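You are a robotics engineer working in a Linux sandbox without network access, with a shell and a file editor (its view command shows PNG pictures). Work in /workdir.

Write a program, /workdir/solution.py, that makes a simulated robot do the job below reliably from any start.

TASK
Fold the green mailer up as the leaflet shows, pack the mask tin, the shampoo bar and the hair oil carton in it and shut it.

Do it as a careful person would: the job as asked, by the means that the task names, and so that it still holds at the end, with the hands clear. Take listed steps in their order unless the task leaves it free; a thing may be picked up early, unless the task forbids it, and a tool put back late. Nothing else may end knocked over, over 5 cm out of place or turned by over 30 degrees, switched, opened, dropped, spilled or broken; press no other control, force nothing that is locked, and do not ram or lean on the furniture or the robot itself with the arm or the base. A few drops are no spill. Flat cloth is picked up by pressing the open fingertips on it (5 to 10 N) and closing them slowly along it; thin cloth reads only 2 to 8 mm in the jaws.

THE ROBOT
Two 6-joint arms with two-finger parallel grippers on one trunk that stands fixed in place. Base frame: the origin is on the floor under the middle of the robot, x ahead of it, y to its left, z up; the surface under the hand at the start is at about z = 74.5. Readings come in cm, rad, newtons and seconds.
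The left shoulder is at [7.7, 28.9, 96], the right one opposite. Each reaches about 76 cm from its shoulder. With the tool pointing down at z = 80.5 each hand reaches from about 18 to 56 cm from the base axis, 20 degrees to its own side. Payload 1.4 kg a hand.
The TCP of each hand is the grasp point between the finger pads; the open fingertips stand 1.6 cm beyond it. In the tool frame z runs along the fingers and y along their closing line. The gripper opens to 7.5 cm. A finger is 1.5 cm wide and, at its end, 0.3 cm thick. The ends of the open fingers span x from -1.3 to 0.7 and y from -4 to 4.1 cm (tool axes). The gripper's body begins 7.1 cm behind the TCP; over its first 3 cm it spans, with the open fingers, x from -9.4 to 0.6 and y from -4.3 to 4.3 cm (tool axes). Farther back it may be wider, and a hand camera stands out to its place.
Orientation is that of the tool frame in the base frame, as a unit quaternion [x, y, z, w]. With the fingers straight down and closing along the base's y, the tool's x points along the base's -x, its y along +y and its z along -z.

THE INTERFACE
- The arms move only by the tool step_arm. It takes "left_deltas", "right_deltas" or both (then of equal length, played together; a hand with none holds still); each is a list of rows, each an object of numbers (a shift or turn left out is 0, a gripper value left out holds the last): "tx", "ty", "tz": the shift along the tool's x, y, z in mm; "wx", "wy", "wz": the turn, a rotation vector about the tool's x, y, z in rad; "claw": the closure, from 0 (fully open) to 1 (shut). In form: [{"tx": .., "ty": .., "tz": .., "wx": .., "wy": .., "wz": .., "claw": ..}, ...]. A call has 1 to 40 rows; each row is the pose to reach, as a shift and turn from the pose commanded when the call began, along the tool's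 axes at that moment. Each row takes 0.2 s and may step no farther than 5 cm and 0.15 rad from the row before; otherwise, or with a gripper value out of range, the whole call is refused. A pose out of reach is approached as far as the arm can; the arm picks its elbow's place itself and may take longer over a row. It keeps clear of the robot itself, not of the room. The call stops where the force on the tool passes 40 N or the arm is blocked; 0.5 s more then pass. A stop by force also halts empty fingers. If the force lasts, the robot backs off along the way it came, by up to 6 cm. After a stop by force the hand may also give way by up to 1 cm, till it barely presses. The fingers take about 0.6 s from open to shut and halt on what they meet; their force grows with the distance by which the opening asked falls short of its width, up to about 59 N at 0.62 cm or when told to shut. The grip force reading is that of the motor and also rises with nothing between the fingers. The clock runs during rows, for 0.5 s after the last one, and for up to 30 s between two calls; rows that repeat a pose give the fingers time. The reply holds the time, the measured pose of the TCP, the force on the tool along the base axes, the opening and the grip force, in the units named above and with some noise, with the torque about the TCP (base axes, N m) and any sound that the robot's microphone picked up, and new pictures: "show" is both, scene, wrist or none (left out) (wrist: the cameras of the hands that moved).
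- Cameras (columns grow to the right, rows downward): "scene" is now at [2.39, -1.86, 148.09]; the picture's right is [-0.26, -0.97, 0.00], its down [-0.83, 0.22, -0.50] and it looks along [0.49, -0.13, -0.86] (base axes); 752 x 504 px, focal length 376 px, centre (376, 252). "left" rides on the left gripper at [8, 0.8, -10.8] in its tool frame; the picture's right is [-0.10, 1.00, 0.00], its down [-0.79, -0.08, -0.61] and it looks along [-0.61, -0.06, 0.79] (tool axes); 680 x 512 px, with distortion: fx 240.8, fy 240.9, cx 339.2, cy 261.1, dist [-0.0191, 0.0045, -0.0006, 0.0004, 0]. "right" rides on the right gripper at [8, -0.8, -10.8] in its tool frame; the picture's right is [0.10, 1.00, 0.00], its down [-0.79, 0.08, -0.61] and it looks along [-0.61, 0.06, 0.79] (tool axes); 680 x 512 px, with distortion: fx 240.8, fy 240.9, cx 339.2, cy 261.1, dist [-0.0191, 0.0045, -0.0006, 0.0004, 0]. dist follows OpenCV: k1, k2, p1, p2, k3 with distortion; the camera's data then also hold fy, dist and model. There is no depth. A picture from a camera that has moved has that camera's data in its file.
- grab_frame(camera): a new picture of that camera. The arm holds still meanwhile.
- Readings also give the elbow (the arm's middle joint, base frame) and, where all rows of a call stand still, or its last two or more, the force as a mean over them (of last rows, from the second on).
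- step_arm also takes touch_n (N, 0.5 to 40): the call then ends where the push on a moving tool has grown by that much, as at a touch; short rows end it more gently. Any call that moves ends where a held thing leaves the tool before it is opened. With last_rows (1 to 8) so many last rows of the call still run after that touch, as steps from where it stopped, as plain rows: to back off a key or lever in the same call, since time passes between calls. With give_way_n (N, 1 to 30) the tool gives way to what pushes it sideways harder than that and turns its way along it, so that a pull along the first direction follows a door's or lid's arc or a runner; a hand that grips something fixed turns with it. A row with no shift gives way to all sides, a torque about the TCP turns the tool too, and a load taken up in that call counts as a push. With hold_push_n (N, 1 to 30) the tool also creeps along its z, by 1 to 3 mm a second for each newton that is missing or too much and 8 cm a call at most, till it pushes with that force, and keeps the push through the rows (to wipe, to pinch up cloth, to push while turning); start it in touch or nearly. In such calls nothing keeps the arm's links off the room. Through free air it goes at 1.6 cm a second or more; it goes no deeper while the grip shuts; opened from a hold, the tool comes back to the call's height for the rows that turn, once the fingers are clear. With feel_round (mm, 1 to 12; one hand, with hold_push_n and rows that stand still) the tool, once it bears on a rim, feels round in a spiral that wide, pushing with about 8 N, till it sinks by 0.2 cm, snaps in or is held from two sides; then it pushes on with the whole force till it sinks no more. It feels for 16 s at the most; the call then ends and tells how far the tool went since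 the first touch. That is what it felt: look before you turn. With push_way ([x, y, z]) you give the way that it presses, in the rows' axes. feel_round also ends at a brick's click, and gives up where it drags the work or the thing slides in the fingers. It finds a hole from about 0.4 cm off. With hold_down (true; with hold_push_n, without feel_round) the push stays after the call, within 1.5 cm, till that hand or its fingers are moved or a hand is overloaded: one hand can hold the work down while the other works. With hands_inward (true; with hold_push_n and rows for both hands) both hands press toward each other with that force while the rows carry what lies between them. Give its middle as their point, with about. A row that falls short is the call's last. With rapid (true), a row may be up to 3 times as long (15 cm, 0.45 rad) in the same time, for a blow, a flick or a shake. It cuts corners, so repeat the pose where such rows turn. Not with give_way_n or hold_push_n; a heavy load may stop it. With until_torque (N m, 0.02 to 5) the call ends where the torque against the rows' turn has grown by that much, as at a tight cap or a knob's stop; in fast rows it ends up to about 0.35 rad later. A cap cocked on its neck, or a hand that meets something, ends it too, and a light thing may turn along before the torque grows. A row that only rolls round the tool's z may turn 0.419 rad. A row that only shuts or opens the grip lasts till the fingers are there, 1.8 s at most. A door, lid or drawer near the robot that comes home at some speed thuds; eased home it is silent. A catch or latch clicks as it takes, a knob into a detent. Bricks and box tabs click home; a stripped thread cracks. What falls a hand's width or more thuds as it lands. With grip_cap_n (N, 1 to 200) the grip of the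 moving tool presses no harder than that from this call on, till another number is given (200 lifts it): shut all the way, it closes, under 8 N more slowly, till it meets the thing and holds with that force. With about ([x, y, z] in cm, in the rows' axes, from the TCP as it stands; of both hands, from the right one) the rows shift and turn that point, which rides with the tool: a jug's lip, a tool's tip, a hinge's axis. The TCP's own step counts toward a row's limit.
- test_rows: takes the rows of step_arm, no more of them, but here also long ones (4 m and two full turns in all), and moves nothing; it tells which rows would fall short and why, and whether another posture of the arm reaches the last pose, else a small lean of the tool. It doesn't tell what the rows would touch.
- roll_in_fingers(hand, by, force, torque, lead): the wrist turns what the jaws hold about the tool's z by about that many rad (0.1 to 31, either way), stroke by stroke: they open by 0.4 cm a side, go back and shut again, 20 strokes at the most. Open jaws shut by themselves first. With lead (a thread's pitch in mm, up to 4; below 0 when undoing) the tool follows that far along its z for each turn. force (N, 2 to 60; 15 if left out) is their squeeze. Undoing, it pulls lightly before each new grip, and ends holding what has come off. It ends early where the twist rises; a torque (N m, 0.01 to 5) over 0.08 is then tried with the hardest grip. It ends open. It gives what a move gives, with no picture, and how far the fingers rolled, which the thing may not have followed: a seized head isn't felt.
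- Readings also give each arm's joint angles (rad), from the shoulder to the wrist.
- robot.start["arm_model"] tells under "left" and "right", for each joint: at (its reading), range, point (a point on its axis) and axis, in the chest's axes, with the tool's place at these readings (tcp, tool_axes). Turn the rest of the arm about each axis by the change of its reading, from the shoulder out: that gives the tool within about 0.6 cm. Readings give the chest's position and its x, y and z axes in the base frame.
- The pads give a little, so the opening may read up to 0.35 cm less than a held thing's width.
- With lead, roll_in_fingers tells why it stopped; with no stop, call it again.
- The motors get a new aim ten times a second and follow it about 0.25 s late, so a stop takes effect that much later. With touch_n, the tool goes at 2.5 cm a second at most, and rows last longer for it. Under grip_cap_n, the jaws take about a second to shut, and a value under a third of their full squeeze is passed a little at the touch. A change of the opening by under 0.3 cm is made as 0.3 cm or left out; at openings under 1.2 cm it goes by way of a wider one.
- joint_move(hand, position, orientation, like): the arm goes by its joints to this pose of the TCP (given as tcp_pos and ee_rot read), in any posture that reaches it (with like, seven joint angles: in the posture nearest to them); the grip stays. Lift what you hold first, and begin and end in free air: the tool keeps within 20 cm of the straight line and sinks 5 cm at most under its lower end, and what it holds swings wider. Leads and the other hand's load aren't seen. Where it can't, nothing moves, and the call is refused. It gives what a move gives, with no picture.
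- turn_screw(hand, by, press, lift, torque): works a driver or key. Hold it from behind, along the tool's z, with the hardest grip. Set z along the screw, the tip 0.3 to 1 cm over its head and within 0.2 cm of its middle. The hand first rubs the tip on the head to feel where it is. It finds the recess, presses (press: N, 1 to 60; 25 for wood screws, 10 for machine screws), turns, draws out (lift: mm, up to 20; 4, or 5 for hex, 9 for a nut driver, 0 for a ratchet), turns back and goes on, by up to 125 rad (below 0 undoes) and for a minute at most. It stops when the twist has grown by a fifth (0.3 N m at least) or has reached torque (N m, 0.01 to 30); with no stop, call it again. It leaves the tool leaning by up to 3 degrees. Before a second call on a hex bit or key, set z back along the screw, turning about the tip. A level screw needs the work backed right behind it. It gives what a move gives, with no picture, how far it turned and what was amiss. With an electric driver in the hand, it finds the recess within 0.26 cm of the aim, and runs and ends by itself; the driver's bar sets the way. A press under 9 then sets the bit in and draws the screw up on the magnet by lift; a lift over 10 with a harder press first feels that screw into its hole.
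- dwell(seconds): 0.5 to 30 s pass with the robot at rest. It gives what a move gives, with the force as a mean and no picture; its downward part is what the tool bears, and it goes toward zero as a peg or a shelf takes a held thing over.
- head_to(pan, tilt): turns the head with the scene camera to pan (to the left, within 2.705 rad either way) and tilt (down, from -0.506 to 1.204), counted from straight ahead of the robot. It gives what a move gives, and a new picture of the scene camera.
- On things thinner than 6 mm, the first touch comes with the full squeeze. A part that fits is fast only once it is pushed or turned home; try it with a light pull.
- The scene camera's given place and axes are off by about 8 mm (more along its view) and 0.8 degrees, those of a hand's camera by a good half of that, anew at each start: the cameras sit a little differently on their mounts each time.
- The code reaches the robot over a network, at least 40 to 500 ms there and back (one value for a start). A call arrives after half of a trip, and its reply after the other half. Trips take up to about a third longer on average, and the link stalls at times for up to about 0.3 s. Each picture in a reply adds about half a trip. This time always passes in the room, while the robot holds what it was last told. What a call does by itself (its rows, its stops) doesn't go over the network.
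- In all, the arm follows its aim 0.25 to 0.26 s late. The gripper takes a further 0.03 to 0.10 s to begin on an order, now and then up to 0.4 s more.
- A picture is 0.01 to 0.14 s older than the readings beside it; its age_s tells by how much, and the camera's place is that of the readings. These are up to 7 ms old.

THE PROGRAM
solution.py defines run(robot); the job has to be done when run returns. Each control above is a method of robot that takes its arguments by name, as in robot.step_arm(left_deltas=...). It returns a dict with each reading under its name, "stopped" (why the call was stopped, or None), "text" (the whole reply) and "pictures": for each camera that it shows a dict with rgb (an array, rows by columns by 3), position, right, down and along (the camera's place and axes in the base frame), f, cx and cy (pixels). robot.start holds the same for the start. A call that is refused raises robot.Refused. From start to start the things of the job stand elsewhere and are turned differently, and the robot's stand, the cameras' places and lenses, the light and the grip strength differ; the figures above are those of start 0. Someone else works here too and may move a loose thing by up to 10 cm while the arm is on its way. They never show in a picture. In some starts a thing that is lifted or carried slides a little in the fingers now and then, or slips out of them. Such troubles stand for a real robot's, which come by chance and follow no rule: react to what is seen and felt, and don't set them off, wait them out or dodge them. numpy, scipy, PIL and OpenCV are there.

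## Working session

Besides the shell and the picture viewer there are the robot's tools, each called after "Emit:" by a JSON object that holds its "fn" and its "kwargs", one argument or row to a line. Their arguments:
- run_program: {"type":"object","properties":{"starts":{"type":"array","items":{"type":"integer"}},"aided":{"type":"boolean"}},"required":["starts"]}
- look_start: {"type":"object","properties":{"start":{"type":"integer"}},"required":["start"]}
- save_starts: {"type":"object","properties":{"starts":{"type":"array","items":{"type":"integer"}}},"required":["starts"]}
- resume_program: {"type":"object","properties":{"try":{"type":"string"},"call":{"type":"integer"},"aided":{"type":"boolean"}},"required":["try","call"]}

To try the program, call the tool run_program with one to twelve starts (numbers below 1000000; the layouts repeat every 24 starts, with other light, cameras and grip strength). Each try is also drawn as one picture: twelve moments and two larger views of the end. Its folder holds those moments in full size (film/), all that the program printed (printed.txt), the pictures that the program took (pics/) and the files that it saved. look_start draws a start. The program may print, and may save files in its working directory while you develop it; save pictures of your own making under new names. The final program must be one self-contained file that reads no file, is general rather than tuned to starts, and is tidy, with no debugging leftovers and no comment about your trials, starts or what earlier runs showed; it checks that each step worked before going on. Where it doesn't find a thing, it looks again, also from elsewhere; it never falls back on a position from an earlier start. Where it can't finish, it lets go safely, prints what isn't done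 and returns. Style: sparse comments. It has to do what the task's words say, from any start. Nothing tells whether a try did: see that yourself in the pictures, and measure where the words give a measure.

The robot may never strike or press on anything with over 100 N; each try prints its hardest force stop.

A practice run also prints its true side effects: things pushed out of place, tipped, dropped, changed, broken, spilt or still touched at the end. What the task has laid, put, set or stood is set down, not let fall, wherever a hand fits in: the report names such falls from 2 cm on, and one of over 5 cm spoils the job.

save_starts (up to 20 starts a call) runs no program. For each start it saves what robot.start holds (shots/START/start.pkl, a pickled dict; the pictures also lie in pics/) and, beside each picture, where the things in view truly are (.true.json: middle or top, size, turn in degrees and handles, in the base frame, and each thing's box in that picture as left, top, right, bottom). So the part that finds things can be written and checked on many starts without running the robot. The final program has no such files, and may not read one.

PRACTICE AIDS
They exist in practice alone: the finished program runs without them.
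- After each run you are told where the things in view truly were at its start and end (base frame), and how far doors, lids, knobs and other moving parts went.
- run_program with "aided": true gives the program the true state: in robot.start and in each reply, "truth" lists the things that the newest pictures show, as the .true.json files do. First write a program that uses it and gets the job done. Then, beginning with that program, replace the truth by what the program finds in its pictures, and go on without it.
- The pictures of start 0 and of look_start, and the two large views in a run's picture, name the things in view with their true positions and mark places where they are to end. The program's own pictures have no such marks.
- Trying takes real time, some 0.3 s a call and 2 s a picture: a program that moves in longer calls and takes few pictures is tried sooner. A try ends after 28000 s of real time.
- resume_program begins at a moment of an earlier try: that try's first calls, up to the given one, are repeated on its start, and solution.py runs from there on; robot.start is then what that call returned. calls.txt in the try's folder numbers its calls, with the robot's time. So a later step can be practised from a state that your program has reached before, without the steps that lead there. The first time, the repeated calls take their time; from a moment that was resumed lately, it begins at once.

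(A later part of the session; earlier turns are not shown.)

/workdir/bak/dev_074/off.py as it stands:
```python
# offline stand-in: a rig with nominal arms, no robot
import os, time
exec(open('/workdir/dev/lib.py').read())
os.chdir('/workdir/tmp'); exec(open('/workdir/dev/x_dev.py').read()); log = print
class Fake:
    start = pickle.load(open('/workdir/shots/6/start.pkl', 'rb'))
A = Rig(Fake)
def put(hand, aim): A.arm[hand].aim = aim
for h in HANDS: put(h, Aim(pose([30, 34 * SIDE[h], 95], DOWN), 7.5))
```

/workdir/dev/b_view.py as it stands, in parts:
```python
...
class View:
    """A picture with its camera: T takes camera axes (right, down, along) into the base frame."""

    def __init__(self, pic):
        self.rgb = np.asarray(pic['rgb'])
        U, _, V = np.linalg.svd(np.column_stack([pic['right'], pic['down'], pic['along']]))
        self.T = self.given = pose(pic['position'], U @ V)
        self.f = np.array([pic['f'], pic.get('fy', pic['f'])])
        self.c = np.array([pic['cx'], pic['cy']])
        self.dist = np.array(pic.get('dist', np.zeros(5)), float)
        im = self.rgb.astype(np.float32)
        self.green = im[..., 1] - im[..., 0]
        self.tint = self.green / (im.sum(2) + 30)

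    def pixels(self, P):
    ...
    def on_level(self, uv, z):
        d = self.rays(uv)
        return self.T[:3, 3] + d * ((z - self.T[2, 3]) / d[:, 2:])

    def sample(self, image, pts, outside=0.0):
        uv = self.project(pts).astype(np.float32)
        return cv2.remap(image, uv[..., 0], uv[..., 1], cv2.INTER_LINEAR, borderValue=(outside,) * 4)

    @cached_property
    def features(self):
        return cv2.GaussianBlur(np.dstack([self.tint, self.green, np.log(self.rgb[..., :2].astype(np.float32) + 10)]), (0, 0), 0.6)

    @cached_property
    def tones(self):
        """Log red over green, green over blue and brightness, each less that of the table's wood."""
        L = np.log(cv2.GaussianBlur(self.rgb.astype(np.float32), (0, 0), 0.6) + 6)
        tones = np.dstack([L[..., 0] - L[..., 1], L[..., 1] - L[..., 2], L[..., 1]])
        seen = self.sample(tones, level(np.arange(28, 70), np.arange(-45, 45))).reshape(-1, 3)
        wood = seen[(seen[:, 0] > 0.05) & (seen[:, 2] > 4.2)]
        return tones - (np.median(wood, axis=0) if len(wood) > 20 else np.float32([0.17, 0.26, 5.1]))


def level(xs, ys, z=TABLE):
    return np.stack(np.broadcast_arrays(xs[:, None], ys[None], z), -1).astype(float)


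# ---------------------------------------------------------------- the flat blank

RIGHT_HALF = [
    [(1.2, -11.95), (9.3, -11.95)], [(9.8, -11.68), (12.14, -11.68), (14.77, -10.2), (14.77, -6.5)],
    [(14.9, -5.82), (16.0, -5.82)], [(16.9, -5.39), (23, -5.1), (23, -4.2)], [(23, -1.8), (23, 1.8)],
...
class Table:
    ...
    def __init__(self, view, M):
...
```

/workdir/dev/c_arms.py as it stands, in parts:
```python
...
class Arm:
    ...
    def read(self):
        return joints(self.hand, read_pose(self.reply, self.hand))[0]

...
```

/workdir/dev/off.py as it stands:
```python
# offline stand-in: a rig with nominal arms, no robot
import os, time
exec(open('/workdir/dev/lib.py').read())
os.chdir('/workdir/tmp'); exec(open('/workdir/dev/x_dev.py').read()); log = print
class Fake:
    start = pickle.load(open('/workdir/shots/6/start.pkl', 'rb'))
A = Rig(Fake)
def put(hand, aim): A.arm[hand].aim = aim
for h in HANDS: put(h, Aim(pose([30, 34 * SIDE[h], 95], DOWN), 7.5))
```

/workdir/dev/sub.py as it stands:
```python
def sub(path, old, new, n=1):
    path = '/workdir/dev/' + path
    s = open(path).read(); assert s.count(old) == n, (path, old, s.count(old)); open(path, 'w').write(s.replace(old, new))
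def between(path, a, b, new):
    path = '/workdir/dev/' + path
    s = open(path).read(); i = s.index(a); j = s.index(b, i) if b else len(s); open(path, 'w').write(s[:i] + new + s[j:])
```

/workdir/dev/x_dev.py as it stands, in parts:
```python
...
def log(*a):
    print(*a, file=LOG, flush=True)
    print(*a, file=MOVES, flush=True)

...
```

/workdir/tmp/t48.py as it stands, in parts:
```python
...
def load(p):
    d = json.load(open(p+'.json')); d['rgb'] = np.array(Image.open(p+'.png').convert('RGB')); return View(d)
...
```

```bash
cd /workdir && cat dev/recs.py; cat > tmp/cast2.py <<'E'
exec(open('/workdir/dev/off.py').read())
import glob
for run in ('074_start50', '074_start66', '074_start63'):
    rows = {}
    for f in sorted(glob.glob(f'/workdir/runs/{run}/rec_*.pkl')):
        r = pickle.load(open(f, 'rb'))
        if r['tag'] != 'observe': continue
        for c, d in r['views'].items():
            v = View.__new__(View); v.T, v.f, v.c, v.dist = d['T'], d['f'], d['c'], d['dist']; v.rgb = cv2.imdecode(d['png'], 1)
            L = np.log(cv2.GaussianBlur(v.rgb.astype(np.float32), (0, 0), 0.6) + 6)
            t = np.dstack([L[..., 0] - L[..., 1], L[..., 1] - L[..., 2], L[..., 1]])
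            seen = v.sample(t, level(np.arange(28, 70), np.arange(-45, 45))).reshape(-1, 3)
            wood = seen[(seen[:, 0] > -0.08) & (seen[:, 2] > 4.4) & (seen[:,0] + seen[:,1] > 0.1)]
            rows.setdefault(c, []).append([len(wood), *np.median(wood, 0)])
    for c, r in rows.items():
        print(run, c, *np.nanpercentile(np.array(r), [0, 25, 50, 75, 100], axis=0).T.round(3))
E
python tmp/cast2.py 2>&1 | grep -v Warn; sed -n 1,135p dev/g_items.py
```

```text
exec(open('/workdir/dev/lib.py').read())
def short(n): return ''.join(w[0] for w in n.split()[2:]).upper() if n != 'green mailer lid' else 'lid'
NAMES = dict(FW='front', BW='back', lid='lid', TF='tuck')
for c, s in (('L', -1), ('R', 1)):
    NAMES.update({c + 'OW': ('outer', s), c + 'WT': ('top', s), c + 'IW': ('inner', s), c + 'FE': ('front ear', s), c + 'BE': ('back ear', s), c + 'LW': ('wing', s)})
SHORT = {'base': 'tip', **{v: k for k, v in NAMES.items()}}
CREASES = list(PANELS)[1:]
def true_box(d):
    T, prior = d['truth'], Mailer(*d['prior']); m = T.get('green mailer')
    M = d['G'] @ lying(*m['centre'][:2], m['yaw']) if m else prior.M
    return Mailer(M, {**prior.angle, **{NAMES[short(t['name'])]: t['now'] for t in T.values() if 'now' in t}})
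def crop(view, box, size=420, img=None, draw=None):
    uv = view.project(box.cloud()); lo, hi = np.clip(uv.min(0) - 12, 0, 750), np.clip(uv.max(0) + 12, 0, [view.rgb.shape[1], view.rgb.shape[0]])
    k = size / max((hi - lo).max(), 50); A = np.array([[k, 0, -k * lo[0]], [0, k, -k * lo[1]]])
    im = cv2.warpAffine(np.ascontiguousarray(view.rgb[..., ::-1]) if img is None else img, A, (size, size), flags=cv2.INTER_CUBIC)
    for pts, col in draw or []:
        for p in (pts @ A[:, :2].T + A[:, 2]): cv2.circle(im, tuple(np.int32(np.clip(p, -9, 999) * 4)), 4, col, -1, shift=2)
    return im
074_start50 scene [1671.  2231.5 2439.  2755.  3178. ] [0.14 0.14 0.14 0.15 0.15] [0.21 0.22 0.22 0.22 0.23] [5.23 5.3  5.32 5.33 5.35]
074_start50 left [ 245.  1113.  1744.  1941.5 2509. ] [0.13 0.17 0.18 0.19 0.19] [0.23 0.26 0.26 0.26 0.27] [4.95 5.26 5.33 5.35 5.43]
074_start50 right [ 320.  1309.5 1686.  1926.  2517. ] [0.12 0.18 0.18 0.18 0.19] [0.2  0.24 0.25 0.25 0.27] [4.87 5.2  5.22 5.27 5.38]
074_start66 scene [1848. 2230. 2353. 2487. 2843.] [0.18 0.18 0.18 0.18 0.19] [0.28 0.29 0.29 0.3  0.3 ] [4.95 5.02 5.05 5.07 5.08]
074_start66 left [ 257.   903.  1485.  1787.5 2058. ] [0.22 0.22 0.23 0.23 0.24] [0.3  0.3  0.31 0.32 0.35] [4.94 5.11 5.14 5.19 5.29]
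074_start66 right [ 511.   994.5 1382.  1770.  1886. ] [0.18 0.2  0.2  0.2  0.21] [0.27 0.29 0.29 0.3  0.32] [4.99 5.1  5.14 5.2  5.27]
074_start63 scene [1449. 2334. 2445. 2763. 3193.] [0.13 0.13 0.13 0.13 0.14] [0.22 0.23 0.23 0.23 0.23] [5.09 5.21 5.23 5.25 5.29]
074_start63 left [ 337. 1314. 1856. 1943. 2528.] [0.05 0.12 0.12 0.13 0.13] [0.18 0.23 0.23 0.24 0.25] [4.67 5.03 5.05 5.12 5.33]
074_start63 right [ 367.  1385.  1778.  1928.5 2418. ] [0.07 0.11 0.11 0.11 0.12] [0.17 0.2  0.2  0.2  0.23] [4.83 5.17 5.21 5.26 5.31]


# ---------------------------------------------------------------- the three things

PACKING_LEAN = -32


class Thing:
    """A thing to pack. Its frame: origin in the middle of its underside, x the way that the fingers close on it."""

    def __init__(self, name, size, colour, slot, is_round=False):
        self.name, self.size, self.colour, self.round, self.T = name, np.array(size), colour, is_round, None
        self.slot = pose((slot, 0.4, HALF_BOARD), rot(EZ, 180))

    def turns(self):
        return [pose((0, 0, 0), rot(EZ, a)) for a in range(0, 360, 30 if self.round else 180)]

    def outline(self):
        w, d, _ = self.size / 2
        if self.round:
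            return np.array([(w * cosd(a), w * sind(a), 0) for a in range(0, 360, 20)])
        return np.array([(w, -d, 0), (w, d, 0), (-w, d, 0), (-w, -d, 0)])

    def cloud(self, T=None):
        rim = along_outline(self.outline(), 0.9)[0]
        return apply(self.T if T is None else T, np.r_[rim + 0.8 * EZ, rim + self.size[2] * EZ, rim / 2 + self.size[2] * EZ])

    def grip(self, lean):
        R = rot(EX, lean) @ np.column_stack([EY, EX, -EZ])
        return pose((self.size[2] - 0.75) * EZ - (TIP - 0.55) * R[:, 2], R)


def new_things():
    return [Thing('mask tin', (5.5, 5.5, 2.4), 'white', -3.0, True), Thing('shampoo bar', (4.0, 5.6, 2.0), 'pink', 3.75),
            Thing('hair oil carton', (2.4, 7.2, 2.2), 'yellow', 0.5)]


def hulls(mask):
    filled = np.zeros(mask.shape, np.uint8)
    joined = cv2.morphologyEx(mask.astype(np.uint8), cv2.MORPH_CLOSE, np.ones((11, 11)))
    for contour in cv2.findContours(joined, cv2.RETR_EXTERNAL, cv2.CHAIN_APPROX_SIMPLE)[0]:
        if len(contour) > 3 and max(cv2.boundingRect(contour)[2:]) < 200:
            cv2.fillConvexPoly(filled, cv2.convexHull(contour), 1)
    return filled > 0


def colour_votes(view, colour):
    """For each pixel: 1 for a thing's own colour, a half for its label, 0 for what is dark and -1 for the rest."""
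    red, blue, light = np.moveaxis(view.tones, -1, 0)
    white = (red + blue + 0.2 * np.minimum(light, 0) < -0.17) & (red > -0.32) & (red < -0.03) & (light > -0.7)
    white = cv2.morphologyEx(white.astype(np.uint8), cv2.MORPH_OPEN, np.ones((3, 3))) > 0
    own = {'pink': (red > 0.05) & (red - blue > 0.3) & (blue < -0.1) & (light > -1.7), 'yellow': (blue > 0.3) & (red > -0.14) & (light > -1.7)}
    own['white'] = white & ~hulls(own['pink']) & ~hulls(own['yellow'] & (light > -0.5))
    votes = -((light > -0.7) | (red < -0.4)).astype(np.float32)
    votes[hulls(own[colour]) | (cv2.morphologyEx((own[colour] | white).astype(np.uint8), cv2.MORPH_CLOSE, np.ones((7, 7))) > 0)] = 0.5
    votes[own[colour]] = 1
    return votes


def locate(thing, views, centre, reach, z=TABLE):
    """Where a thing stands on a level within reach of a centre, from its silhouette in the views; or None."""
    votes, top = [colour_votes(view, thing.colour) for view in views], z + thing.size[2] * (1 if thing.round else 0.5)
    grid = level(*(np.arange(c - r - 5, c + r + 5, 0.4) for c, r in zip(centre, np.broadcast_to(reach, 2))), top)
    peaks = np.zeros(grid.shape[:2], np.float32)
    for view, vote in zip(views, votes):
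        own = view.sample((vote == 1).astype(np.float32), grid)
        peaks = np.maximum(peaks, cv2.GaussianBlur(own, (0, 0), 3.5) - 2 * cv2.blur(own, (35, 35)))
    best = (0, None)
    for _ in range(4):
        _, height, _, (j, i) = cv2.minMaxLoc(peaks)
        cv2.circle(peaks, (j, i), 12, 0, -1)
        if height > 0.08:
            best = max(best, fit_thing(thing, views, votes, grid[i, j], z), key=lambda found: found[0])
    return best[1] if best[0] > 0.8 else None


def fit_thing(thing, views, votes, spot, z):
    """The pose near a spot whose silhouette gathers the most votes, and how well the best view bears it out."""
    cell, half = 0.1, 60
    grid = level(*(c + cell * np.arange(-half - 30, half + 31) for c in spot[:2]), spot[2])
    maps = [view.sample(vote, grid) for view, vote in zip(views, votes)]

    def shape(view, yaw):
        rim = apply(pose((*spot[:2], z), rot(EZ, yaw)), thing.outline())
        corners, eye = np.r_[rim + thing.size[2] * EZ, rim[:0] if thing.round or z > TABLE else rim], view.T[:3, 3]
        flat = eye + (corners - eye) * (spot[2] - eye[2]) / (corners[:, 2:] - eye[2])
        hull = cv2.convexHull(np.int32(((flat - spot)[:, 1::-1] / cell + half) * 16))
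        return cv2.fillConvexPoly(np.zeros((2 * half + 1,) * 2, np.float32), hull, 1, shift=4)
    weights, best = [(view.f[0] / np.linalg.norm(view.T[:3, 3] - spot)) ** 2 for view in views], (-np.inf,)
    for step, span in ((12, 90), (2, 12)):
        for yaw in [0] if thing.round else np.arange(-span, span, step) + (best[1] if span < 90 else 0):
            _, score, _, (j, i) = cv2.minMaxLoc(sum(w * cv2.matchTemplate(m, shape(v, yaw), cv2.TM_CCORR) for v, m, w in zip(views, maps, weights)))
            best = max(best, (score, yaw, i, j))
    _, yaw, i, j = best
    sure = []
    for view, m in zip(views, maps):
        inside, patch = shape(view, yaw), m[i:i + 2 * half + 1, j:j + 2 * half + 1]
        core, ring = patch[cv2.erode(inside, np.ones((6, 6))) > 0], patch[cv2.dilate(inside, np.ones((27, 27))) > cv2.dilate(inside, np.ones((11, 11)))]
        sure.append(min(np.mean(core > 0.2), (1.25 if thing.round else 2.5) * np.mean(core > 0.75)) - 2 * np.mean(ring > 0.75))
    return max(sure), pose((*grid[i + half, j + half, :2], z), rot(EZ, yaw))


def grip_room(rig, hand, T, width, points, rise):
    """The smallest margin, in reach or in distance, of a hand that comes down from above."""
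    margin, other = min(10 * rig.arm[hand].room(Aim(shifted(T, height * EZ))) - 0.6 for height in (0, rise)), rig.arm[OTHER[hand]].parts()
    for height in (0, rise / 2, rise):
        if margin > 0:
            E = shifted(T, height * EZ)
            parts = capsules(hand, E, width)
            margin = min(margin, rig.wall_gap(parts) - 1.5, arm_gap(parts, other) - 4, point_gaps(E, width, parts, points).min() + 0.3)
    return margin


def ways_to_take(rig, thing, points, leans, skews):
    """Each free way of taking a thing: its cost, the hand, its lean, the thing's pose as held, and the opening."""
    ways = []
    for hand, lean, skew in product(HANDS, leans, skews[:1] if thing.round else skews):
        options = []
        for turn, spare in product(thing.turns(), (1.9, 1.3)):
            start = thing.T @ turn @ pose((0, 0, 0), rot(EZ, skew))
            width = thing.size[0] + spare + abs(skew) / 25
            room = grip_room(rig, hand, start @ thing.grip(lean), width, points, 5)
            if room > 0:
                ease = min(rig.arm[hand].room(Aim(start @ thing.grip(lean))), 0.5)
                options.append((abs(lean) / 8 + abs(skew) / 3 - 8 * min(room, 1) - 10 * ease - spare, hand, lean, start, width))
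        ways += sorted(options, key=lambda way: way[0])[:1]
    return sorted(ways, key=lambda way: way[0])


def free_spots(rig, thing, areas):
    """Places outside the given areas where a thing can wait, lengthwise to a shoulder, each with a cost."""
    table, spots = rig.table, []
    grid = level(np.arange(table.front + 5, 68, 1.5), np.arange(table.right + 9, min(table.left - 9, 55), 1.5)).reshape(-1, 3)
    for spot in grid[distance_from(areas, grid) > np.hypot(*thing.size[:2]) / 2 + 2]:
        distance, way = from_shoulder('left' if spot[1] > 0 else 'right', spot)
```

```bash
cd /workdir && python - <<'E'
exec(open('dev/sub.py').read())
sub('b_view.py', '''    def __init__(self, pic):
        self.rgb = np.asarray(pic['rgb'])
''', '''    def __init__(self, pic, gains=1):
        self.rgb = np.float32(pic['rgb']) * np.float32(gains)
''')
sub('b_view.py', '''        im = self.rgb.astype(np.float32)
        self.green = im[..., 1] - im[..., 0]
        self.tint = self.green / (im.sum(2) + 30)
''', '''        self.green = self.rgb[..., 1] - self.rgb[..., 0]
        self.tint = self.green / (self.rgb.sum(2) + 30)
''')
between('b_view.py', '    @cached_property\n    def features', '\n\ndef level(', '''    @cached_property
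    def wood(self):
        """The colour of the table's wood in this picture, or its usual one if little of it shows."""
        seen = self.sample(cv2.blur(self.rgb, (3, 3)), level(np.arange(28, 70), np.arange(-45, 45))).reshape(-1, 3)
        red, green, blue = seen.T
        wood = seen[(red > 0.9 * green) & (red > 1.06 * blue) & (green > 65)]
        return np.median(wood, axis=0) if len(wood) > 20 else WOOD

    def balance(self):
        """The gains that take the camera's colour cast out."""
        return WOOD / self.wood * self.wood[1] / WOOD[1]

    @cached_property
    def features(self):
        return cv2.GaussianBlur(np.dstack([self.tint, self.green, np.log(self.rgb[..., :2] + 10)]), (0, 0), 0.6)

    @cached_property
    def tones(self):
        """Log red over green, green over blue and brightness, each less that of the table's wood."""
        L = np.log((cv2.GaussianBlur(self.rgb, (0, 0), 0.6) + 6) / (self.wood + 6))
        return np.dstack([L[..., 0] - L[..., 1], L[..., 1] - L[..., 2], L[..., 1]])
''')
E
cat dev/sub.py; sed -n 1,75p dev/b_view.py | grep -n "def level" -B6 -A3; sed -n 95,260p dev/c_arms.py
```

```text
def sub(path, old, new, n=1):
    path = '/workdir/dev/' + path
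    s = open(path).read(); assert s.count(old) == n, (path, old, s.count(old)); open(path, 'w').write(s.replace(old, new))
def between(path, a, b, new):
    path = '/workdir/dev/' + path
    s = open(path).read(); i = s.index(a); j = s.index(b, i) if b else len(s); open(path, 'w').write(s[:i] + new + s[j:])
60-    def tones(self):
61-        """Log red over green, green over blue and brightness, each less that of the table's wood."""
62-        L = np.log((cv2.GaussianBlur(self.rgb, (0, 0), 0.6) + 6) / (self.wood + 6))
63-        return np.dstack([L[..., 0] - L[..., 1], L[..., 1] - L[..., 2], L[..., 1]])
64-
65-
66:def level(xs, ys, z=TABLE):
67-    return np.stack(np.broadcast_arrays(xs[:, None], ys[None], z), -1).astype(float)
68-
69-

        def turned(turn):
            return aim.but(T=pose(spot) @ small(np.r_[0, 0, 0, turn]) @ pose(-spot) @ aim.T)
        while (room := self.room(turned(turn))) < 0.01:
            slope = np.array([self.room(turned(turn + e)) - room for e in np.eye(3)])
            turn += slope * min((0.016 - room) / (slope @ slope + 1e-12), 2 / (np.linalg.norm(slope) + 1e-9))
            if not 0.1 < np.linalg.norm(turn) < 14:
                raise Trouble(f'a place is out of the {self.hand} arm\'s reach')
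        return turned(turn)

    def legs(self, aims, step):
        """How many rows it takes to each of the aims from the one before."""
        counts, last = [], self.aim
        for aim in aims:
            d, a = gap(*(chain(self.hand, self.motors(x)[0])[0] for x in (last, aim)))
            squeeze = 0 if aim.width is None else abs(aim.width - last.width)
            counts.append(int(np.ceil(max(d / step, a / min(6.5, 4 * step), squeeze / (2 * step), 1))))
            last = last.toward(aim, 1)
        return counts

    def way(self, aims, step, counts=None):
        rows = [self.aim]
        for aim, n in zip(aims, self.legs(aims, step) if counts is None else counts):
            rows += [rows[-1].toward(aim, (k + 1) / n) for k in range(n)]
        return rows[1:]

    def rows(self, aims):
        """The rows of one call that lead through the aims."""
        start, before, out = inv(self.sent), self.solve(self.aim.T)[0], []
        for self.aim in aims:
            q = self.solve(self.aim.T)[0]
            self.slack = np.clip(self.slack + 2 * (q - before), -FRICTION, FRICTION)
            self.trim = self.trim * np.exp(-np.abs(q - before).max() / 0.3)
            self.sent, before = chain(self.hand, self.motors(self.aim)[0] + self.slack + self.trim)[0], q
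            D = start @ self.sent
            values = np.r_[D[:3, 3] * 10, rotvec(D[:3, :3]), np.clip(1 - self.aim.width / 7.5, 0, 1)]
            out.append(dict(zip(('tx', 'ty', 'tz', 'wx', 'wy', 'wz', 'claw'), values.tolist())))
        return out


class Rig:
    """The robot, moved and read in true base coordinates."""

    def __init__(self, robot):
        self.robot, self.arm = robot, {h: Arm(h, robot.start) for h in HANDS}
        self.scene_seat, self.clicks = np.eye(4), 0
        self.table, self.things, self.load = None, [], None
        self.note(robot.start)

    def note(self, reply):
        self.reply = self.arm['left'].reply = self.arm['right'].reply = reply
        self.clicks += str(reply.get('heard')).count('click')

    def look(self, camera):
        view = View(self.robot.grab_frame(camera=camera)['pictures'][camera])
        if camera == 'scene':
            view.T = view.given @ self.scene_seat
        else:
            arm = self.arm[camera]
            view.read, view.slack = read_pose(self.reply, camera), arm.slack
            view.T = arm.at() @ inv(view.read) @ view.given @ arm.cal.seat()
        return view

    def clear(self, hand, aims, floor=-np.inf):
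        """Whether a way is within reach and keeps off the other arm, the robot's top plate and a floor level."""
        arm, rest = self.arm[hand], self.arm[OTHER[hand]].parts()
        for row in arm.way(aims, 4):
            parts = capsules(hand, row.T, row.width)
            if arm.room(row) < 0.02 or arm_gap(parts, rest) < 1.5 or slab_gap(parts) < 2 or lowest(parts) < floor:
                return False
        return True

    def wall_gap(self, parts):
        return min(slab_gap(parts) - 0.5, self.table.room(np.array(parts[:2]), parts[2]) - 1 if self.table else np.inf)

    def obstacles(self, box, but=None):
        return np.vstack([box.cloud(), self.table.leaflet] + [thing.cloud() for thing in self.things if thing is not but and thing.T is not None])

    def route(self, hand, goal, points):
        """Aims that lead to a goal around the given points, the other arm, the table and the walls; or None."""
        arm, rest = self.arm[hand], self.arm[OTHER[hand]].parts()
        width = max(arm.aim.width, arm.width())
        stand, rng, nearest = arm.cal.stand(), np.random.default_rng(0), cKDTree(points)

        def gaps(q):
            T = stand @ chain(hand, q)[0]
            parts, load = capsules(hand, T, width), apply(T, [[0, 0, TIP]] if self.load is None else self.load)
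            floor = min(load[:, 2].min(), lowest(parts) + 0.3) - TABLE
            things = min(point_gaps(T, width, parts, points).min(), nearest.query(load)[0].min())
            return T, np.array([things, floor, self.wall_gap(parts), arm_gap(parts, rest), 40 * arm.solve(T)[1] - 2])
        ends = [arm.solve(T)[0] for T in (arm.aim.T, goal.T)]
        funnels = [gaps(q) for q in ends]

        def free(p, q):
            for s in rng.permutation(np.linspace(0, 1, int(np.abs((q - p) * [50, 50, 40, 28, 22, 10]).max() / 1.5) + 3)[1:]):
                T, now = gaps(p + s * (q - p))
                if (now < np.min([np.minimum(at - 0.15 + 0.25 * gap(T, E)[0], 2) for E, at in funnels], axis=0)).any():
                    return False
            return True

        def ends_tree(q):
            T = stand @ chain(hand, q)[0]
            exits = [arm.solve(shifted(T, d))[0] for d in (-7 * T[:3, 2], 7 * EZ, 14 * EZ)]
            return [[q]] + [[q, p] for p in exits if free(q, p)]
        path = ends if free(*ends) else None
        trees = [] if path else [ends_tree(q) for q in ends]
        for k in range(0 if path else 700):
            middle = ends[0] + rng.random() * (ends[1] - ends[0]) + rng.normal(size=6) * min(0.5, 0.15 + k / 400)
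            if k > 60 and k % 3:
                tree = min(trees, key=len)
                middle = tree[rng.integers(len(tree) // 2, len(tree))][-1] + rng.normal(size=6) * rng.uniform(0.02, 0.15)
            links = [min(tree, key=lambda way: np.abs(way[-1] - middle).sum()) for tree in trees]
            reached = [free(way[-1], middle) for way in links]
            if all(reached):
                path = links[0] + [middle] + links[1][::-1]
                break
            for tree, way, joined in zip(trees, links, reached):
                tree += [way + [middle]] * joined
        if not path:
            return None
        for _ in range(40 if len(path) > 2 else 0):
            (i, u), (j, v) = (divmod(s, 1) for s in np.sort(rng.uniform(0, len(path) - 1, 2)))
            p, q = (path[int(n)] + w * (path[int(n) + 1] - path[int(n)]) for n, w in ((i, u), (j, v)))
            if i < j and free(p, q):
                path = path[:int(i) + 1] + [p, q] + path[int(j) + 1:]
        line = np.vstack([np.linspace(p, q, 12)[1:] for p, q in zip(path, path[1:])])
        aims, last = [], arm.aim.T
        for T, ahead in zip(*(stand @ chain(hand, part)[0] for part in (line[:-1], line[1:]))):
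            if np.max(np.array(gap(last, ahead)) / [3.5, 6]) > 1:
                aims.append(Aim(T))
                last = T
        return aims + [goal.but(width=None)]

    def travel(self, hand, goal, box, but=None):
        aim, goal = self.arm[hand].aim, self.arm[hand].within_reach(goal)
        if goal.width is not None and goal.width < aim.width:
            self.go(hand, aim.but(width=goal.width), step=4, grip=200)
        points = self.obstacles(box, but)
        way = self.route(hand, goal, points) or self.route(hand, goal, points[gripper_gaps(aim.T, aim.width, points) > 2.5])
        if not way:
            raise Trouble(f'there is no free way for the {hand} hand')
        self.go(hand, *way, goal, step=4)

    def park(self, box, *hands, station=lookout):
        for hand in hands or sorted(HANDS, key=lambda h: -self.arm[h].aim.T[2, 3]):
            if not near(self.arm[hand].aim.T, station(hand).T, 0.5, 2):
                self.travel(hand, station(hand), box)

    def send(self, ways, grip):
        before = {hand: dict(vars(self.arm[hand])) for hand in ways}
        rows = {hand + '_deltas': self.arm[hand].rows(way) for hand, way in ways.items()}
        try:
            self.note(self.robot.step_arm(**rows, **({'grip_cap_n': grip} if grip else {})))
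        except self.robot.Refused as refusal:
            for hand, state in before.items():
                vars(self.arm[hand]).update(state)
            raise Trouble(str(refusal)) from None

    def move(self, step=2.5, grip=None, **aims):
        """Takes one arm through its aims, or both in step."""
        counts = np.max([self.arm[h].legs(way, step) for h, way in aims.items()], axis=0)
        ways = {h: list(map(self.arm[h].within_reach, self.arm[h].way(way, step, counts))) for h, way in aims.items()}
        ways = {h: self.arm[h].way(way, 4) for h, way in ways.items()}
        while ways:
            count, start = min(40, max(map(len, ways.values()))), {h: self.arm[h].aim for h in HANDS}
            self.send({h: (way + way[-1:] * count)[:count] for h, way in ways.items()}, grip)
```

```bash
cd /workdir && ./lg 074 66 | sed -n '/roll a side/,$p' | cut -c1-220; grep -n "lock_side\|roll_side\|fold_side" runs/074_start66/moves.txt | sed -n 1,75p | cut -c1-170
```

```text
== roll a side wall in 780.1 cp 316 | obs26 q0.88 [41.4 0.1] -90 BW=88 LBE=88; obs27 q0.87 [41.3 -0.1] -90 FW=85/88 LBE=84; obs28 q0.89 [41.5 -0. ] -90 RBE=89 LBE=80/90 LOW=90 LWT=12 LIW=13;EXTRA 883.2 heard click, click
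== roll a side wall in 903.1 cp 365 | obs30 q0.93 [42. -0.1] -93; obs31 q0.89 [42.1 0.1] -93 FW=88 ROW=90 RWT=11 RIW=8 RLW=5/0;STOP 957.3 call 385 fold_side:1542>lock_side:1519 stopped in row 6 (right hand): the force on
== roll a side wall in 990.1 cp 397 | obs34 q0.80 [42.4 -0. ] -92 RWT=1/70 RIW=112/106; obs35 q0.75 [42.6 -0.2] -91 lid=3 ROW=85/90 RWT=20/70 RIW=122/105;TROUBLE the tabs have not clicked into their slots ['fold_side:154
== bring the mailer to its place 1103.5 cp 442 | obs38 q0.92 [41.3 -0.1] -91 RFE=83/88 ROW=17/12 RWT=1/55 RIW=114/62;
== roll a side wall in 1125.9 cp 454 | obs39 q0.90 [41.4 -0.1] -91 RFE=84/88; obs40 q0.69 [41.3 -0.3] -90 RFE=0/88 ROW=59 RIW=3/62 RLW=6/0;TROUBLE the tabs have not clicked into their slots ['fold_side:1542', 'lock_side:
== roll a side wall in 1234.6 cp 499 | obs43 q0.90 [41.2 -0.5] -92; obs44 q0.80 [40.8 -0.3] -91 RWT=28 RIW=71/53 RLW=3/0;TROUBLE the tabs have not clicked into their slots ['fold_side:1542', 'lock_side:1526']; obs45 q0.8
254:  319 792.0 fold_side:1534>clamp_walls:1468 l 8 [46.5  9.7 79. ] err [-0.   0.3 -0.2] F [-0.  0.  2.] read [-0.  1.  1.] w 0.2
255:  320 795.6 fold_side:1534>clamp_walls:1469 l 13 [44.2  9.7 78. ] err [-0.1 -0.2 -0.1] F [-0.  0.  0.] read [ 3. -2. -0.] w 0.2
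258:  325 805.5 fold_side:1534>clamp_walls:1472 r 7 [42.  -9.4 75.6] err [ 0.3 -0.3 -0.2] F [-1.  0.  2.] read [-4. -2.  1.] w 3.39
262:  329 811.3 fold_side:1534>clamp_walls:1474 r 3 [42.  -9.4 75.6] err [ 0.1 -0.   0.1] F [-0. -0.  0.] read [ 2.  1. -0.] w 0.23
263:  330 814.0 fold_side:1534>clamp_walls:1475 l 8 [39.8  9.7 83.5] err [-0.  -0.1  0. ] F [ 0. -0. -1.] read [ 5. -4. -2.] w 3.0
269:  337 832.0 fold_side:1534>clamp_walls:1477 r 1 [42.  -9.4 75.6] err [ 0.  -0.1  0. ] F [-0. -0.  1.] read [-0.  0. -0.] w 0.23
274:  344 841.9 roll_side:1499>travel:902 l 1 [35.2  4.1 83.6] err [-0.3 -0.1  0.1] F [0. 0. 0.] read [-0.  1. -1.] w 0.0
275:  345 852.1 roll_side:1499>travel:907 l 25 [40.7 24.9 76.2] err [-0.   0.2  0. ] F [ 0. -1. -0.] read [-5. -3.  3.] w 0.0
276:  346 853.4 fold_side:1541>roll_side:1500 l 2 [40.7 24.4 75.2] err [-0.1  0.  -0. ] F [ 0. -0. -0.] read [-1.  2.  2.] w 0.0
277:  346 853.4 fold_side:1541>roll_side:1500 r 2 [42.  -9.5 75.7] err [-0.2 -0.2 -0. ] F [ 0.  0. -1.] read [-2. -1.  0.] w 0.23
278:  347 855.3 fold_side:1541>roll_side:1501 l 5 [40.7 21.5 77. ] err [-0.1  0.2 -0.3] F [-0. -1. -0.] read [-2. -1. -2.] w 0.0
279:  348 858.1 fold_side:1541>roll_side:1502 r 9 [42.  -9.4 75.6] err [ 0.1  0.1 -0. ] F [-3. -1. -2.] read [-5. -8. 10.] w 0.23
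280:  349 864.8 fold_side:1541>roll_side:1503 l 25 [40.7  7.9 86.3] err [-0.3 -0.1 -0.3] F [-1.  0.  1.] read [-2.  3.  1.] w 0.39
281:  350 866.0 fold_side:1541>roll_side:1504 r 2 [42.  -9.4 75.6] err [ 0.3 -0.1 -0. ] F [-1. -0. -6.] read [3. 4. 7.] w 0.23
283:  354 875.1 fold_side:1541>roll_side:1506 l 22 [40.8  6.7 76.8] err [-0.  -0.1  0.2] F [ 1.  0. -3.] read [-2. -1.  4.] w 3.39
284:  355 879.1 fold_side:1542>lock_side:1517 l 15 [37.6  8.6 81.6] err [-0.4 -0.  -0.1] F [  2.  -0. -10.] read [-3.  0. 12.] w 3.12
285:  356 881.8 fold_side:1542>lock_side:1519 l 6 [37.6  9.2 81.6] err [-0.5  0.2  0.2] F [  4.  -2. -17.] read [-3.  5. 16.] w 0.86
287:  357 883.2 fold_side:1542>lock_side:1520 l 2 [37.6  9.2 81.6] err [-0.4  0.2  0.1] F [  3.  -2. -16.] read [-2.  1. 13.] w 1.29
288:  358 886.5 fold_side:1542>lock_side:1523 l 12 [37.6  9.1 81.6] err [-0.3  0.1  0.2] F [  3.  -2. -25.] read [-2.  1. 23.] w 1.33
289:  359 891.0 fold_side:1542>lock_side:1524 l 17 [37.6  8.9 82.2] err [-0.2  0.  -0.2] F [-0.  0.  0.] read [ 0.  0. -2.] w 2.22
290:  360 894.6 logged:2164>fold_side:1543 r 12 [36.6 -9.6 82.9] err [-0.  -0.1  0. ] F [-0.  0.  1.] read [ 3.  2. -1.] w 2.57
291:  360 894.6 logged:2164>fold_side:1543 l 12 [30.9  9.4 89.7] err [-0.2  0.1 -0. ] F [ 0. -0.  0.] read [ 2. -1. -0.] w 2.54
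296:  366 913.4 fold_side:1536>travel:907 l 14 [32.8  9.9 88.8] err [-0.2  0.1 -0.2] F [-1.  0.  2.] read [0. 1. 1.] w 2.54
297:  368 916.1 logged:2164>fold_side:1538 l 7 [37.5  9.7 82.4] err [-0.1  0.3  0. ] F [ 0. -0.  0.] read [-1.  0.  1.] w 2.54
298:  369 917.5 logged:2164>fold_side:1539 l 2 [37.5  9.7 82.4] err [0.  0.1 0. ] F [0. 0. 0.] read [-1.  1.  1.] w 0.86
300:  373 921.4 roll_side:1499>travel:902 r 1 [ 33. -24. 100.] err [-0.1  0.2  0.1] F [-1. -1.  2.] read [ 0.  0. -1.] w 0.0
301:  374 927.6 roll_side:1499>travel:907 r 23 [ 40.3 -25.1  76.2] err [ 0.2  0.1 -0.1] F [-1. -1.  0.] read [-0.  0.  1.] w 0.0
302:  375 928.9 fold_side:1541>roll_side:1500 r 2 [ 40.3 -24.6  75.2] err [-0.2  0.1 -0.1] F [-0. -0.  0.] read [-3. -0.  0.] w 0.0
303:  375 928.9 fold_side:1541>roll_side:1500 l 2 [37.5 10.2 82.4] err [-0.1  0.1  0. ] F [ 1. -1. -1.] read [ 0. -1. -1.] w 0.86
304:  376 930.8 fold_side:1541>roll_side:1501 r 5 [ 40.5 -21.7  77. ] err [ 0.1 -0.2 -0.2] F [-0.  1. -1.] read [-1.  1. -1.] w 0.0
305:  377 933.0 fold_side:1541>roll_side:1502 l 7 [37.4  9.1 82.3] err [ 0.1  0.2 -0. ] F [-1.  1. -4.] read [-2.  5.  9.] w 0.9
306:  378 939.7 fold_side:1541>roll_side:1503 r 25 [41.1 -8.2 86.3] err [-0.2  0.1 -0.1] F [ 0.  1. -1.] read [-2. -2.  0.] w 0.47
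307:  379 940.8 fold_side:1541>roll_side:1504 l 2 [37.5  9.7 82.4] err [ 0.1 -0.  -0. ] F [ 0. -0. -7.] read [ 1. -1.  6.] w 0.86
309:  383 951.5 fold_side:1541>roll_side:1506 r 23 [41.2 -6.9 76.8] err [ 0.4 -0.1  0.2] F [-1. -1.  1.] read [-1.  1.  0.] w 3.31
310:  384 955.3 fold_side:1542>lock_side:1517 r 14 [38.  -8.7 81.6] err [-0.1  0.2 -0.1] F [ 0. -1. -7.] read [-2.  0. 12.] w 3.04
311:  385 957.3 fold_side:1542>lock_side:1519 r 6 [38.  -9.3 81.6] err [ 0.3 -0.1  0.5] F [  0.   0. -13.] read [ 2.  3. -2.] w 0.86
312:STOP 957.3 call 385 fold_side:1542>lock_side:1519 stopped in row 6 (right hand): the force on the tool passed its limit at 40 N (the reading
313:TROUBLE stopped in row 6 (right hand): the force on the tool passed its limit at 40 N (the readings are from ['fold_side:1542', 'lock_side:1519', 'go:946']
323:  398 999.6 fold_side:1536>travel:907 l 13 [38.7  9.6 82.1] err [-0.4  0.3 -0.2] F [0. 0. 1.] read [0. 1. 1.] w 2.65
324:  400 1002.4 logged:2164>fold_side:1538 l 7 [43.4  9.4 75.6] err [-0.3  0.3 -0.3] F [-1.  1.  3.] read [-2.  1.  2.] w 2.65
325:  401 1004.0 logged:2164>fold_side:1539 l 2 [43.4  9.4 75.6] err [-0.3  0.2 -0.3] F [-1.  1.  2.] read [-2.  1.  0.] w 0.86
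327:  405 1008.5 roll_side:1499>travel:902 r 1 [ 33. -24. 100.] err [-0.   0.1 -0.2] F [-0. -1.  1.] read [-0. -1. -0.] w 0.0
328:  406 1014.8 roll_side:1499>travel:907 r 23 [ 41.  -25.   76.2] err [-0.2 -0.1 -0.3] F [0. 0. 0.] read [-1.  1.  0.] w 0.0
329:  407 1016.0 fold_side:1541>roll_side:1500 r 2 [ 41.  -24.5  75.2] err [-0.4  0.1 -0.2] F [ 0. -0.  0.] read [-1.  0.  1.] w 0.0
330:  407 1016.0 fold_side:1541>roll_side:1500 l 2 [43.4  9.5 75.7] err [-0.2  0.2 -0.2] F [0. 0. 1.] read [ 1. -1. -2.] w 0.86
331:  408 1017.9 fold_side:1541>roll_side:1501 r 5 [ 41.1 -21.6  77. ] err [-0.3 -0.  -0.4] F [0. 0. 0.] read [ 3. -2. -2.] w 0.0
332:  409 1021.0 fold_side:1541>roll_side:1502 l 10 [43.4  9.3 75.6] err [-0.1 -0.4 -0.3] F [-2.  1. -2.] read [-3.  4.  8.] w 0.86
333:  410 1027.8 fold_side:1541>roll_side:1503 r 25 [41.6 -8.1 86.3] err [-0.7  0.6 -0.2] F [ 0. -0.  0.] read [-1. -1.  1.] w 0.39
334:  411 1028.9 fold_side:1541>roll_side:1504 l 2 [43.4  9.4 75.6] err [-0.  -0.3 -0.2] F [-1.  1. -5.] read [ 2. -2.  4.] w 0.86
336:  415 1049.6 fold_side:1541>roll_side:1506 r 23 [41.7 -6.8 76.8] err [-0.6 -1.1 -0.7] F [ 1.  0. -1.] read [0. 1. 1.] w 3.47
337:  416 1053.4 fold_side:1542>lock_side:1517 r 14 [38.5 -8.6 81.6] err [-0.3  0.1 -0.3] F [-0. -1. -7.] read [-1.  0.  7.] w 3.16
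338:  417 1055.5 fold_side:1542>lock_side:1519 r 6 [38.5 -9.2 81.6] err [-0.3 -0.1 -0.3] F [-1. -1. -9.] read [ 2.  2. 11.] w 0.2
339:  418 1057.1 fold_side:1542>lock_side:1520 r 2 [38.5 -9.2 81.6] err [-0.3  0.3 -0.3] F [-1. -2. -8.] read [2. 2. 6.] w 1.29
340:  419 1058.9 fold_side:1542>lock_side:1519 r 5 [38.5 -9.2 81.6] err [-0.4  0.  -0.4] F [ -1.  -2. -13.] read [-1. -2. 14.] w 0.23
341:  420 1060.5 fold_side:1542>lock_side:1520 r 2 [38.5 -9.2 81.6] err [-0.4  0.4 -0.4] F [ -1.  -3. -12.] read [ 0.  0. 12.] w 1.25
342:  421 1063.0 fold_side:1542>lock_side:1519 r 6 [38.5 -9.2 81.6] err [-0.3 -0.3 -0.4] F [ -2.  -2. -15.] read [-2.  0. 19.] w 0.2
343:  422 1064.6 fold_side:1542>lock_side:1520 r 2 [38.5 -9.2 81.6] err [-0.2  0.1 -0.4] F [ -2.  -2. -16.] read [ 2.  3. 15.] w 1.29
344:  423 1066.1 fold_side:1542>lock_side:1519 r 3 [38.5 -9.2 81.6] err [-0.2 -0.3 -0.4] F [ -2.  -1. -18.] read [-0. -0. 19.] w 0.2
345:  424 1067.8 fold_side:1542>lock_side:1520 r 2 [38.5 -9.2 81.6] err [-0.3  0.1 -0.5] F [ -3.  -3. -17.] read [ 2.  2. 17.] w 1.29
346:  425 1069.3 fold_side:1542>lock_side:1519 r 2 [38.5 -9.2 81.6] err [-0.5 -0.2 -0.6] F [ -2.  -2. -18.] read [ 2.  0. 19.] w 0.2
347:  426 1071.0 fold_side:1542>lock_side:1520 r 2 [38.5 -9.2 81.6] err [-0.2  0.1 -0.5] F [ -3.  -2. -17.] read [ 2.  2. 15.] w 1.29
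348:  427 1072.3 fold_side:1542>lock_side:1519 r 2 [38.5 -9.2 81.6] err [-0.3 -0.4 -0.6] F [ -3.  -2. -18.] read [ 1. -0. 18.] w 0.2
349:  428 1074.0 fold_side:1542>lock_side:1520 r 2 [38.5 -9.2 81.6] err [-0.3 -0.  -0.6] F [ -3.  -2. -16.] read [ 3.  2. 16.] w 1.29
350:  429 1075.7 fold_side:1542>lock_side:1523 r 2 [38.5 -9.1 81.6] err [-0.2  0.2 -0.5] F [ -2.  -2. -16.] read [ 2.  1. 18.] w 1.56
351:  430 1080.1 fold_side:1542>lock_side:1524 r 17 [38.5 -8.9 82.3] err [-0.1  0.2 -0. ] F [-0. -1.  1.] read [ 1.  0. -2.] w 2.18
352:TROUBLE the tabs have not clicked into their slots ['fold_side:1542', 'lock_side:1526']
372:  455 1133.0 fold_side:1536>travel:907 l 14 [37.4  9.5 82.1] err [-0.2  0.1 -0.3] F [-1.  0.  2.] read [-0. -0.  1.] w 2.61
373:  457 1135.8 logged:2164>fold_side:1538 l 7 [42.1  9.4 75.6] err [-0.5  0.2 -0.4] F [-1.  1.  2.] read [-2.  2.  2.] w 2.61
374:  458 1137.3 logged:2164>fold_side:1539 l 2 [42.1  9.4 75.6] err [-0.2  0.2 -0.3] F [-1.  1.  3.] read [-1.  0.  4.] w 0.86
376:  462 1141.1 roll_side:1499>travel:902 r 1 [ 30.1 -29.4 106.3] err [ 0.  -0.2 -0.2] F [0. 0. 0.] read [ 2. -1.  1.] w 0.0
377:  463 1147.0 roll_side:1499>travel:907 r 23 [ 39.8 -32.5  80.8] err [ 0.1 -0.  -0.3] F [ 0.  0. -0.] read [-2.  1.  1.] w 0.0
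378:  464 1148.4 fold_side:1541>roll_side:1500 r 2 [ 39.8 -32.   79.8] err [-0.2  0.2 -0.2] F [ 0. -1.  0.] read [-1.  0.  1.] w 0.0
379:  464 1148.4 fold_side:1541>roll_side:1500 l 2 [42.1  9.5 75.7] err [-0.4  0.2 -0.2] F [ 0. -0.  0.] read [ 1. -2. -5.] w 0.86
380:  465 1150.4 fold_side:1541>roll_side:1501 r 5 [ 39.8 -29.1  81.7] err [-0.3  0.1 -0.3] F [ 0. -0.  1.] read [ 0. -1. -1.] w 0.0
381:  466 1153.1 fold_side:1541>roll_side:1502 l 9 [42.1  9.3 75.6] err [-0.1 -0.5 -0.3] F [-2.  1. -3.] read [-1.  2.  9.] w 0.86
```

```bash
cd /workdir && sed -n '/== roll a side wall in 903/,$p' runs/074_start66/log.txt | cut -c1-160; sed -n 383,392p runs/074_start66/calls.txt | cut -c1-300; grep -n "def locked" -B2 -A25 dev/b_mailer.py; grep -n "def play" -A25 dev/b_mailer.py; grep -n "def observe" -B12 -A30 dev/e_arrange.py dev/c_arms.py | cut -d- -f3- | head -90
```

```text
== roll a side wall in 903.1 cp 365
      obs30 q0.93 [42.  -0.1] -93
      obs31 q0.89 [42.1  0.1] -93 FW=88 ROW=90 RWT=11 RIW=8 RLW=5/0
STOP 957.3 call 385 fold_side:1542>lock_side:1519 stopped in row 6 (right hand): the force on the tool passed its limit at 40 N (the reading
TROUBLE stopped in row 6 (right hand): the force on the tool passed its limit at 40 N (the readings are from ['fold_side:1542', 'lock_side:1519', 'go:946']
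      obs32 q0.85 [42.3  0.1] -92 ROW=97/90 RWT=0/70 RIW=64/106 RLW=0
      obs33 q0.86 [42.5 -0.1] -92 RBE=78 ROW=90 RWT=1/70 RIW=110/106
== roll a side wall in 990.1 cp 397
      obs34 q0.80 [42.4 -0. ] -92 RWT=1/70 RIW=112/106
      obs35 q0.75 [42.6 -0.2] -91 lid=3 ROW=85/90 RWT=20/70 RIW=122/105
TROUBLE the tabs have not clicked into their slots ['fold_side:1542', 'lock_side:1526']
      obs36 q0.89 [41.7 -0.3] -96 FW=91 RBE=87 ROW=12 RWT=1/55 RIW=112/62
      obs37 q0.93 [41.8 -0.4] -96 RFE=85/88 ROW=17/12 RWT=1/55 RIW=114/62
== bring the mailer to its place 1103.5 cp 442
      obs38 q0.92 [41.3 -0.1] -91 RFE=83/88 ROW=17/12 RWT=1/55 RIW=114/62
== roll a side wall in 1125.9 cp 454
      obs39 q0.90 [41.4 -0.1] -91 RFE=84/88
      obs40 q0.69 [41.3 -0.3] -90 RFE=0/88 ROW=59 RIW=3/62 RLW=6/0
TROUBLE the tabs have not clicked into their slots ['fold_side:1542', 'lock_side:1526']
      obs41 q0.86 [41.1 -0.3] -91 RFE=85 ROW=13 RWT=1/47 RIW=104/53 RLW=0
      obs42 q0.92 [41.2 -0.4] -92 ROW=16/12 RWT=1/47 RIW=99/53
== roll a side wall in 1234.6 cp 499
      obs43 q0.90 [41.2 -0.5] -92
      obs44 q0.80 [40.8 -0.3] -91 RWT=28 RIW=71/53 RLW=3/0
TROUBLE the tabs have not clicked into their slots ['fold_side:1542', 'lock_side:1526']
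      obs45 q0.85 [40.7 -0.4] -92 ROW=13 RWT=1/47 RIW=98/53 RLW=0
      obs46 q0.93 [40.8 -0.5] -92 RFE=82 ROW=17/12 RWT=1/47 RIW=98/53
FAILED 1350.7 ['guarded:2192', 'fold_tray:1996', 'until:1972'] Trouble('it was not possible to roll a side wall in')
383 951.5 s step_arm
384 955.3 s step_arm
385 957.3 s step_arm
386 958.3 s step_arm
387 959.3 s step_arm
388 961.6 s step_arm
389 963.9 s step_arm
390 964.1 s grab_frame
391 964.5 s grab_frame
392 964.9 s grab_frame
64-        return Mailer(self.M, {**self.angle, **changes})
65-
66:    def locked(self, s):
67-        return all(self.angle[name, s] > 75 for name in ('outer', 'top', 'inner'))
68-
69-    def restings(self):
70-        """The ways in which it may have come to rest: on its base or, while the back wall is low, tipped onto its lid."""
71-        tipped = [self.folded({'base': a, 'back': a}) for a in (6, 12, 18) if self.angle['back'] < 40]
72-        return [self.folded({'base': 0})] + tipped
73-
74-    def play(self, name):
75-        """By how much a crease's angle is likely to differ from what is expected."""
76-        if name == 'base' and self.angle[name] < 4:
77-            return 0.02
78-        if isinstance(name, tuple) and name[0] != 'wing' and self.locked(name[1]):
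79-            return 0.5
80-        return 0.7 if abs(self.angle[name]) < 4 else 8
81-
82-    def frames(self):
83-        """What takes each panel from the flat blank to where it is, in the mailer's frame."""
84-        out = {None: np.eye(4)}
85-        for name, (parent, spot, way, _) in PANELS.items():
86-            R = rot((way[1], -way[0], 0), self.angle[name])
87-            out[name] = out[parent] @ pose(spot - R @ spot, R)
88-        return out
89-
90-    def point(self, name, x, y, z=0.0):
91-        return apply(self.frames()[name], (x, y, z))
74:    def play(self, name):
75-        """By how much a crease's angle is likely to differ from what is expected."""
76-        if name == 'base' and self.angle[name] < 4:
77-            return 0.02
78-        if isinstance(name, tuple) and name[0] != 'wing' and self.locked(name[1]):
79-            return 0.5
80-        return 0.7 if abs(self.angle[name]) < 4 else 8
81-
82-    def frames(self):
83-        """What takes each panel from the flat blank to where it is, in the mailer's frame."""
84-        out = {None: np.eye(4)}
85-        for name, (parent, spot, way, _) in PANELS.items():
86-            R = rot((way[1], -way[0], 0), self.angle[name])
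87-            out[name] = out[parent] @ pose(spot - R @ spot, R)
88-        return out
89-
90-    def point(self, name, x, y, z=0.0):
91-        return apply(self.frames()[name], (x, y, z))
92-
93-    def normal(self, name):
94-        return self.frames()[name][:3, 2]
95-
96-    def cloud(self, names=PANELS):
97-        frames = self.frames()
98-        return np.vstack([apply(self.M @ frames[name], COVER[name]) for name in names])
            for h in off:
                arm = self.arm[h]
                miss = np.clip(arm.solve(arm.aim.T)[0] - arm.true_joints(), -0.02, 0.02)
                arm.trim += 0.8 * miss
                arm.slack = np.clip(arm.slack + 2 * miss, -FRICTION, FRICTION)
            self.move(**{h: [self.arm[h].aim] for h in off})


def sighting(rig, cameras=('scene',) + HANDS):
    return Sighting([rig.look(camera) for camera in cameras], {hand: (arm.at(), arm.width()) for hand, arm in rig.arm.items()})


dev/c_arms.py:316:def observe(rig, box):
    """The mailer as all cameras show it, given how it is expected to be."""
    seen = sighting(rig)
    box = seen.fit(box)
    if seen.share(box) < 0.6:
        raise Moved('the mailer is not as it should be')
    return box


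def confirm(rig, hand, box):
    """Makes sure, before a hand touches it, that the mailer is still where it was seen."""
    seen = sighting(rig, [hand])
    now = seen.refine(box)
    if (seen.share(now) < 0.6 or not near(now.M, box.M, 0.6, 2.5)) and not near(observe(rig, box).M, box.M, 0.7, 3):
        raise Moved('the mailer has been moved')
```

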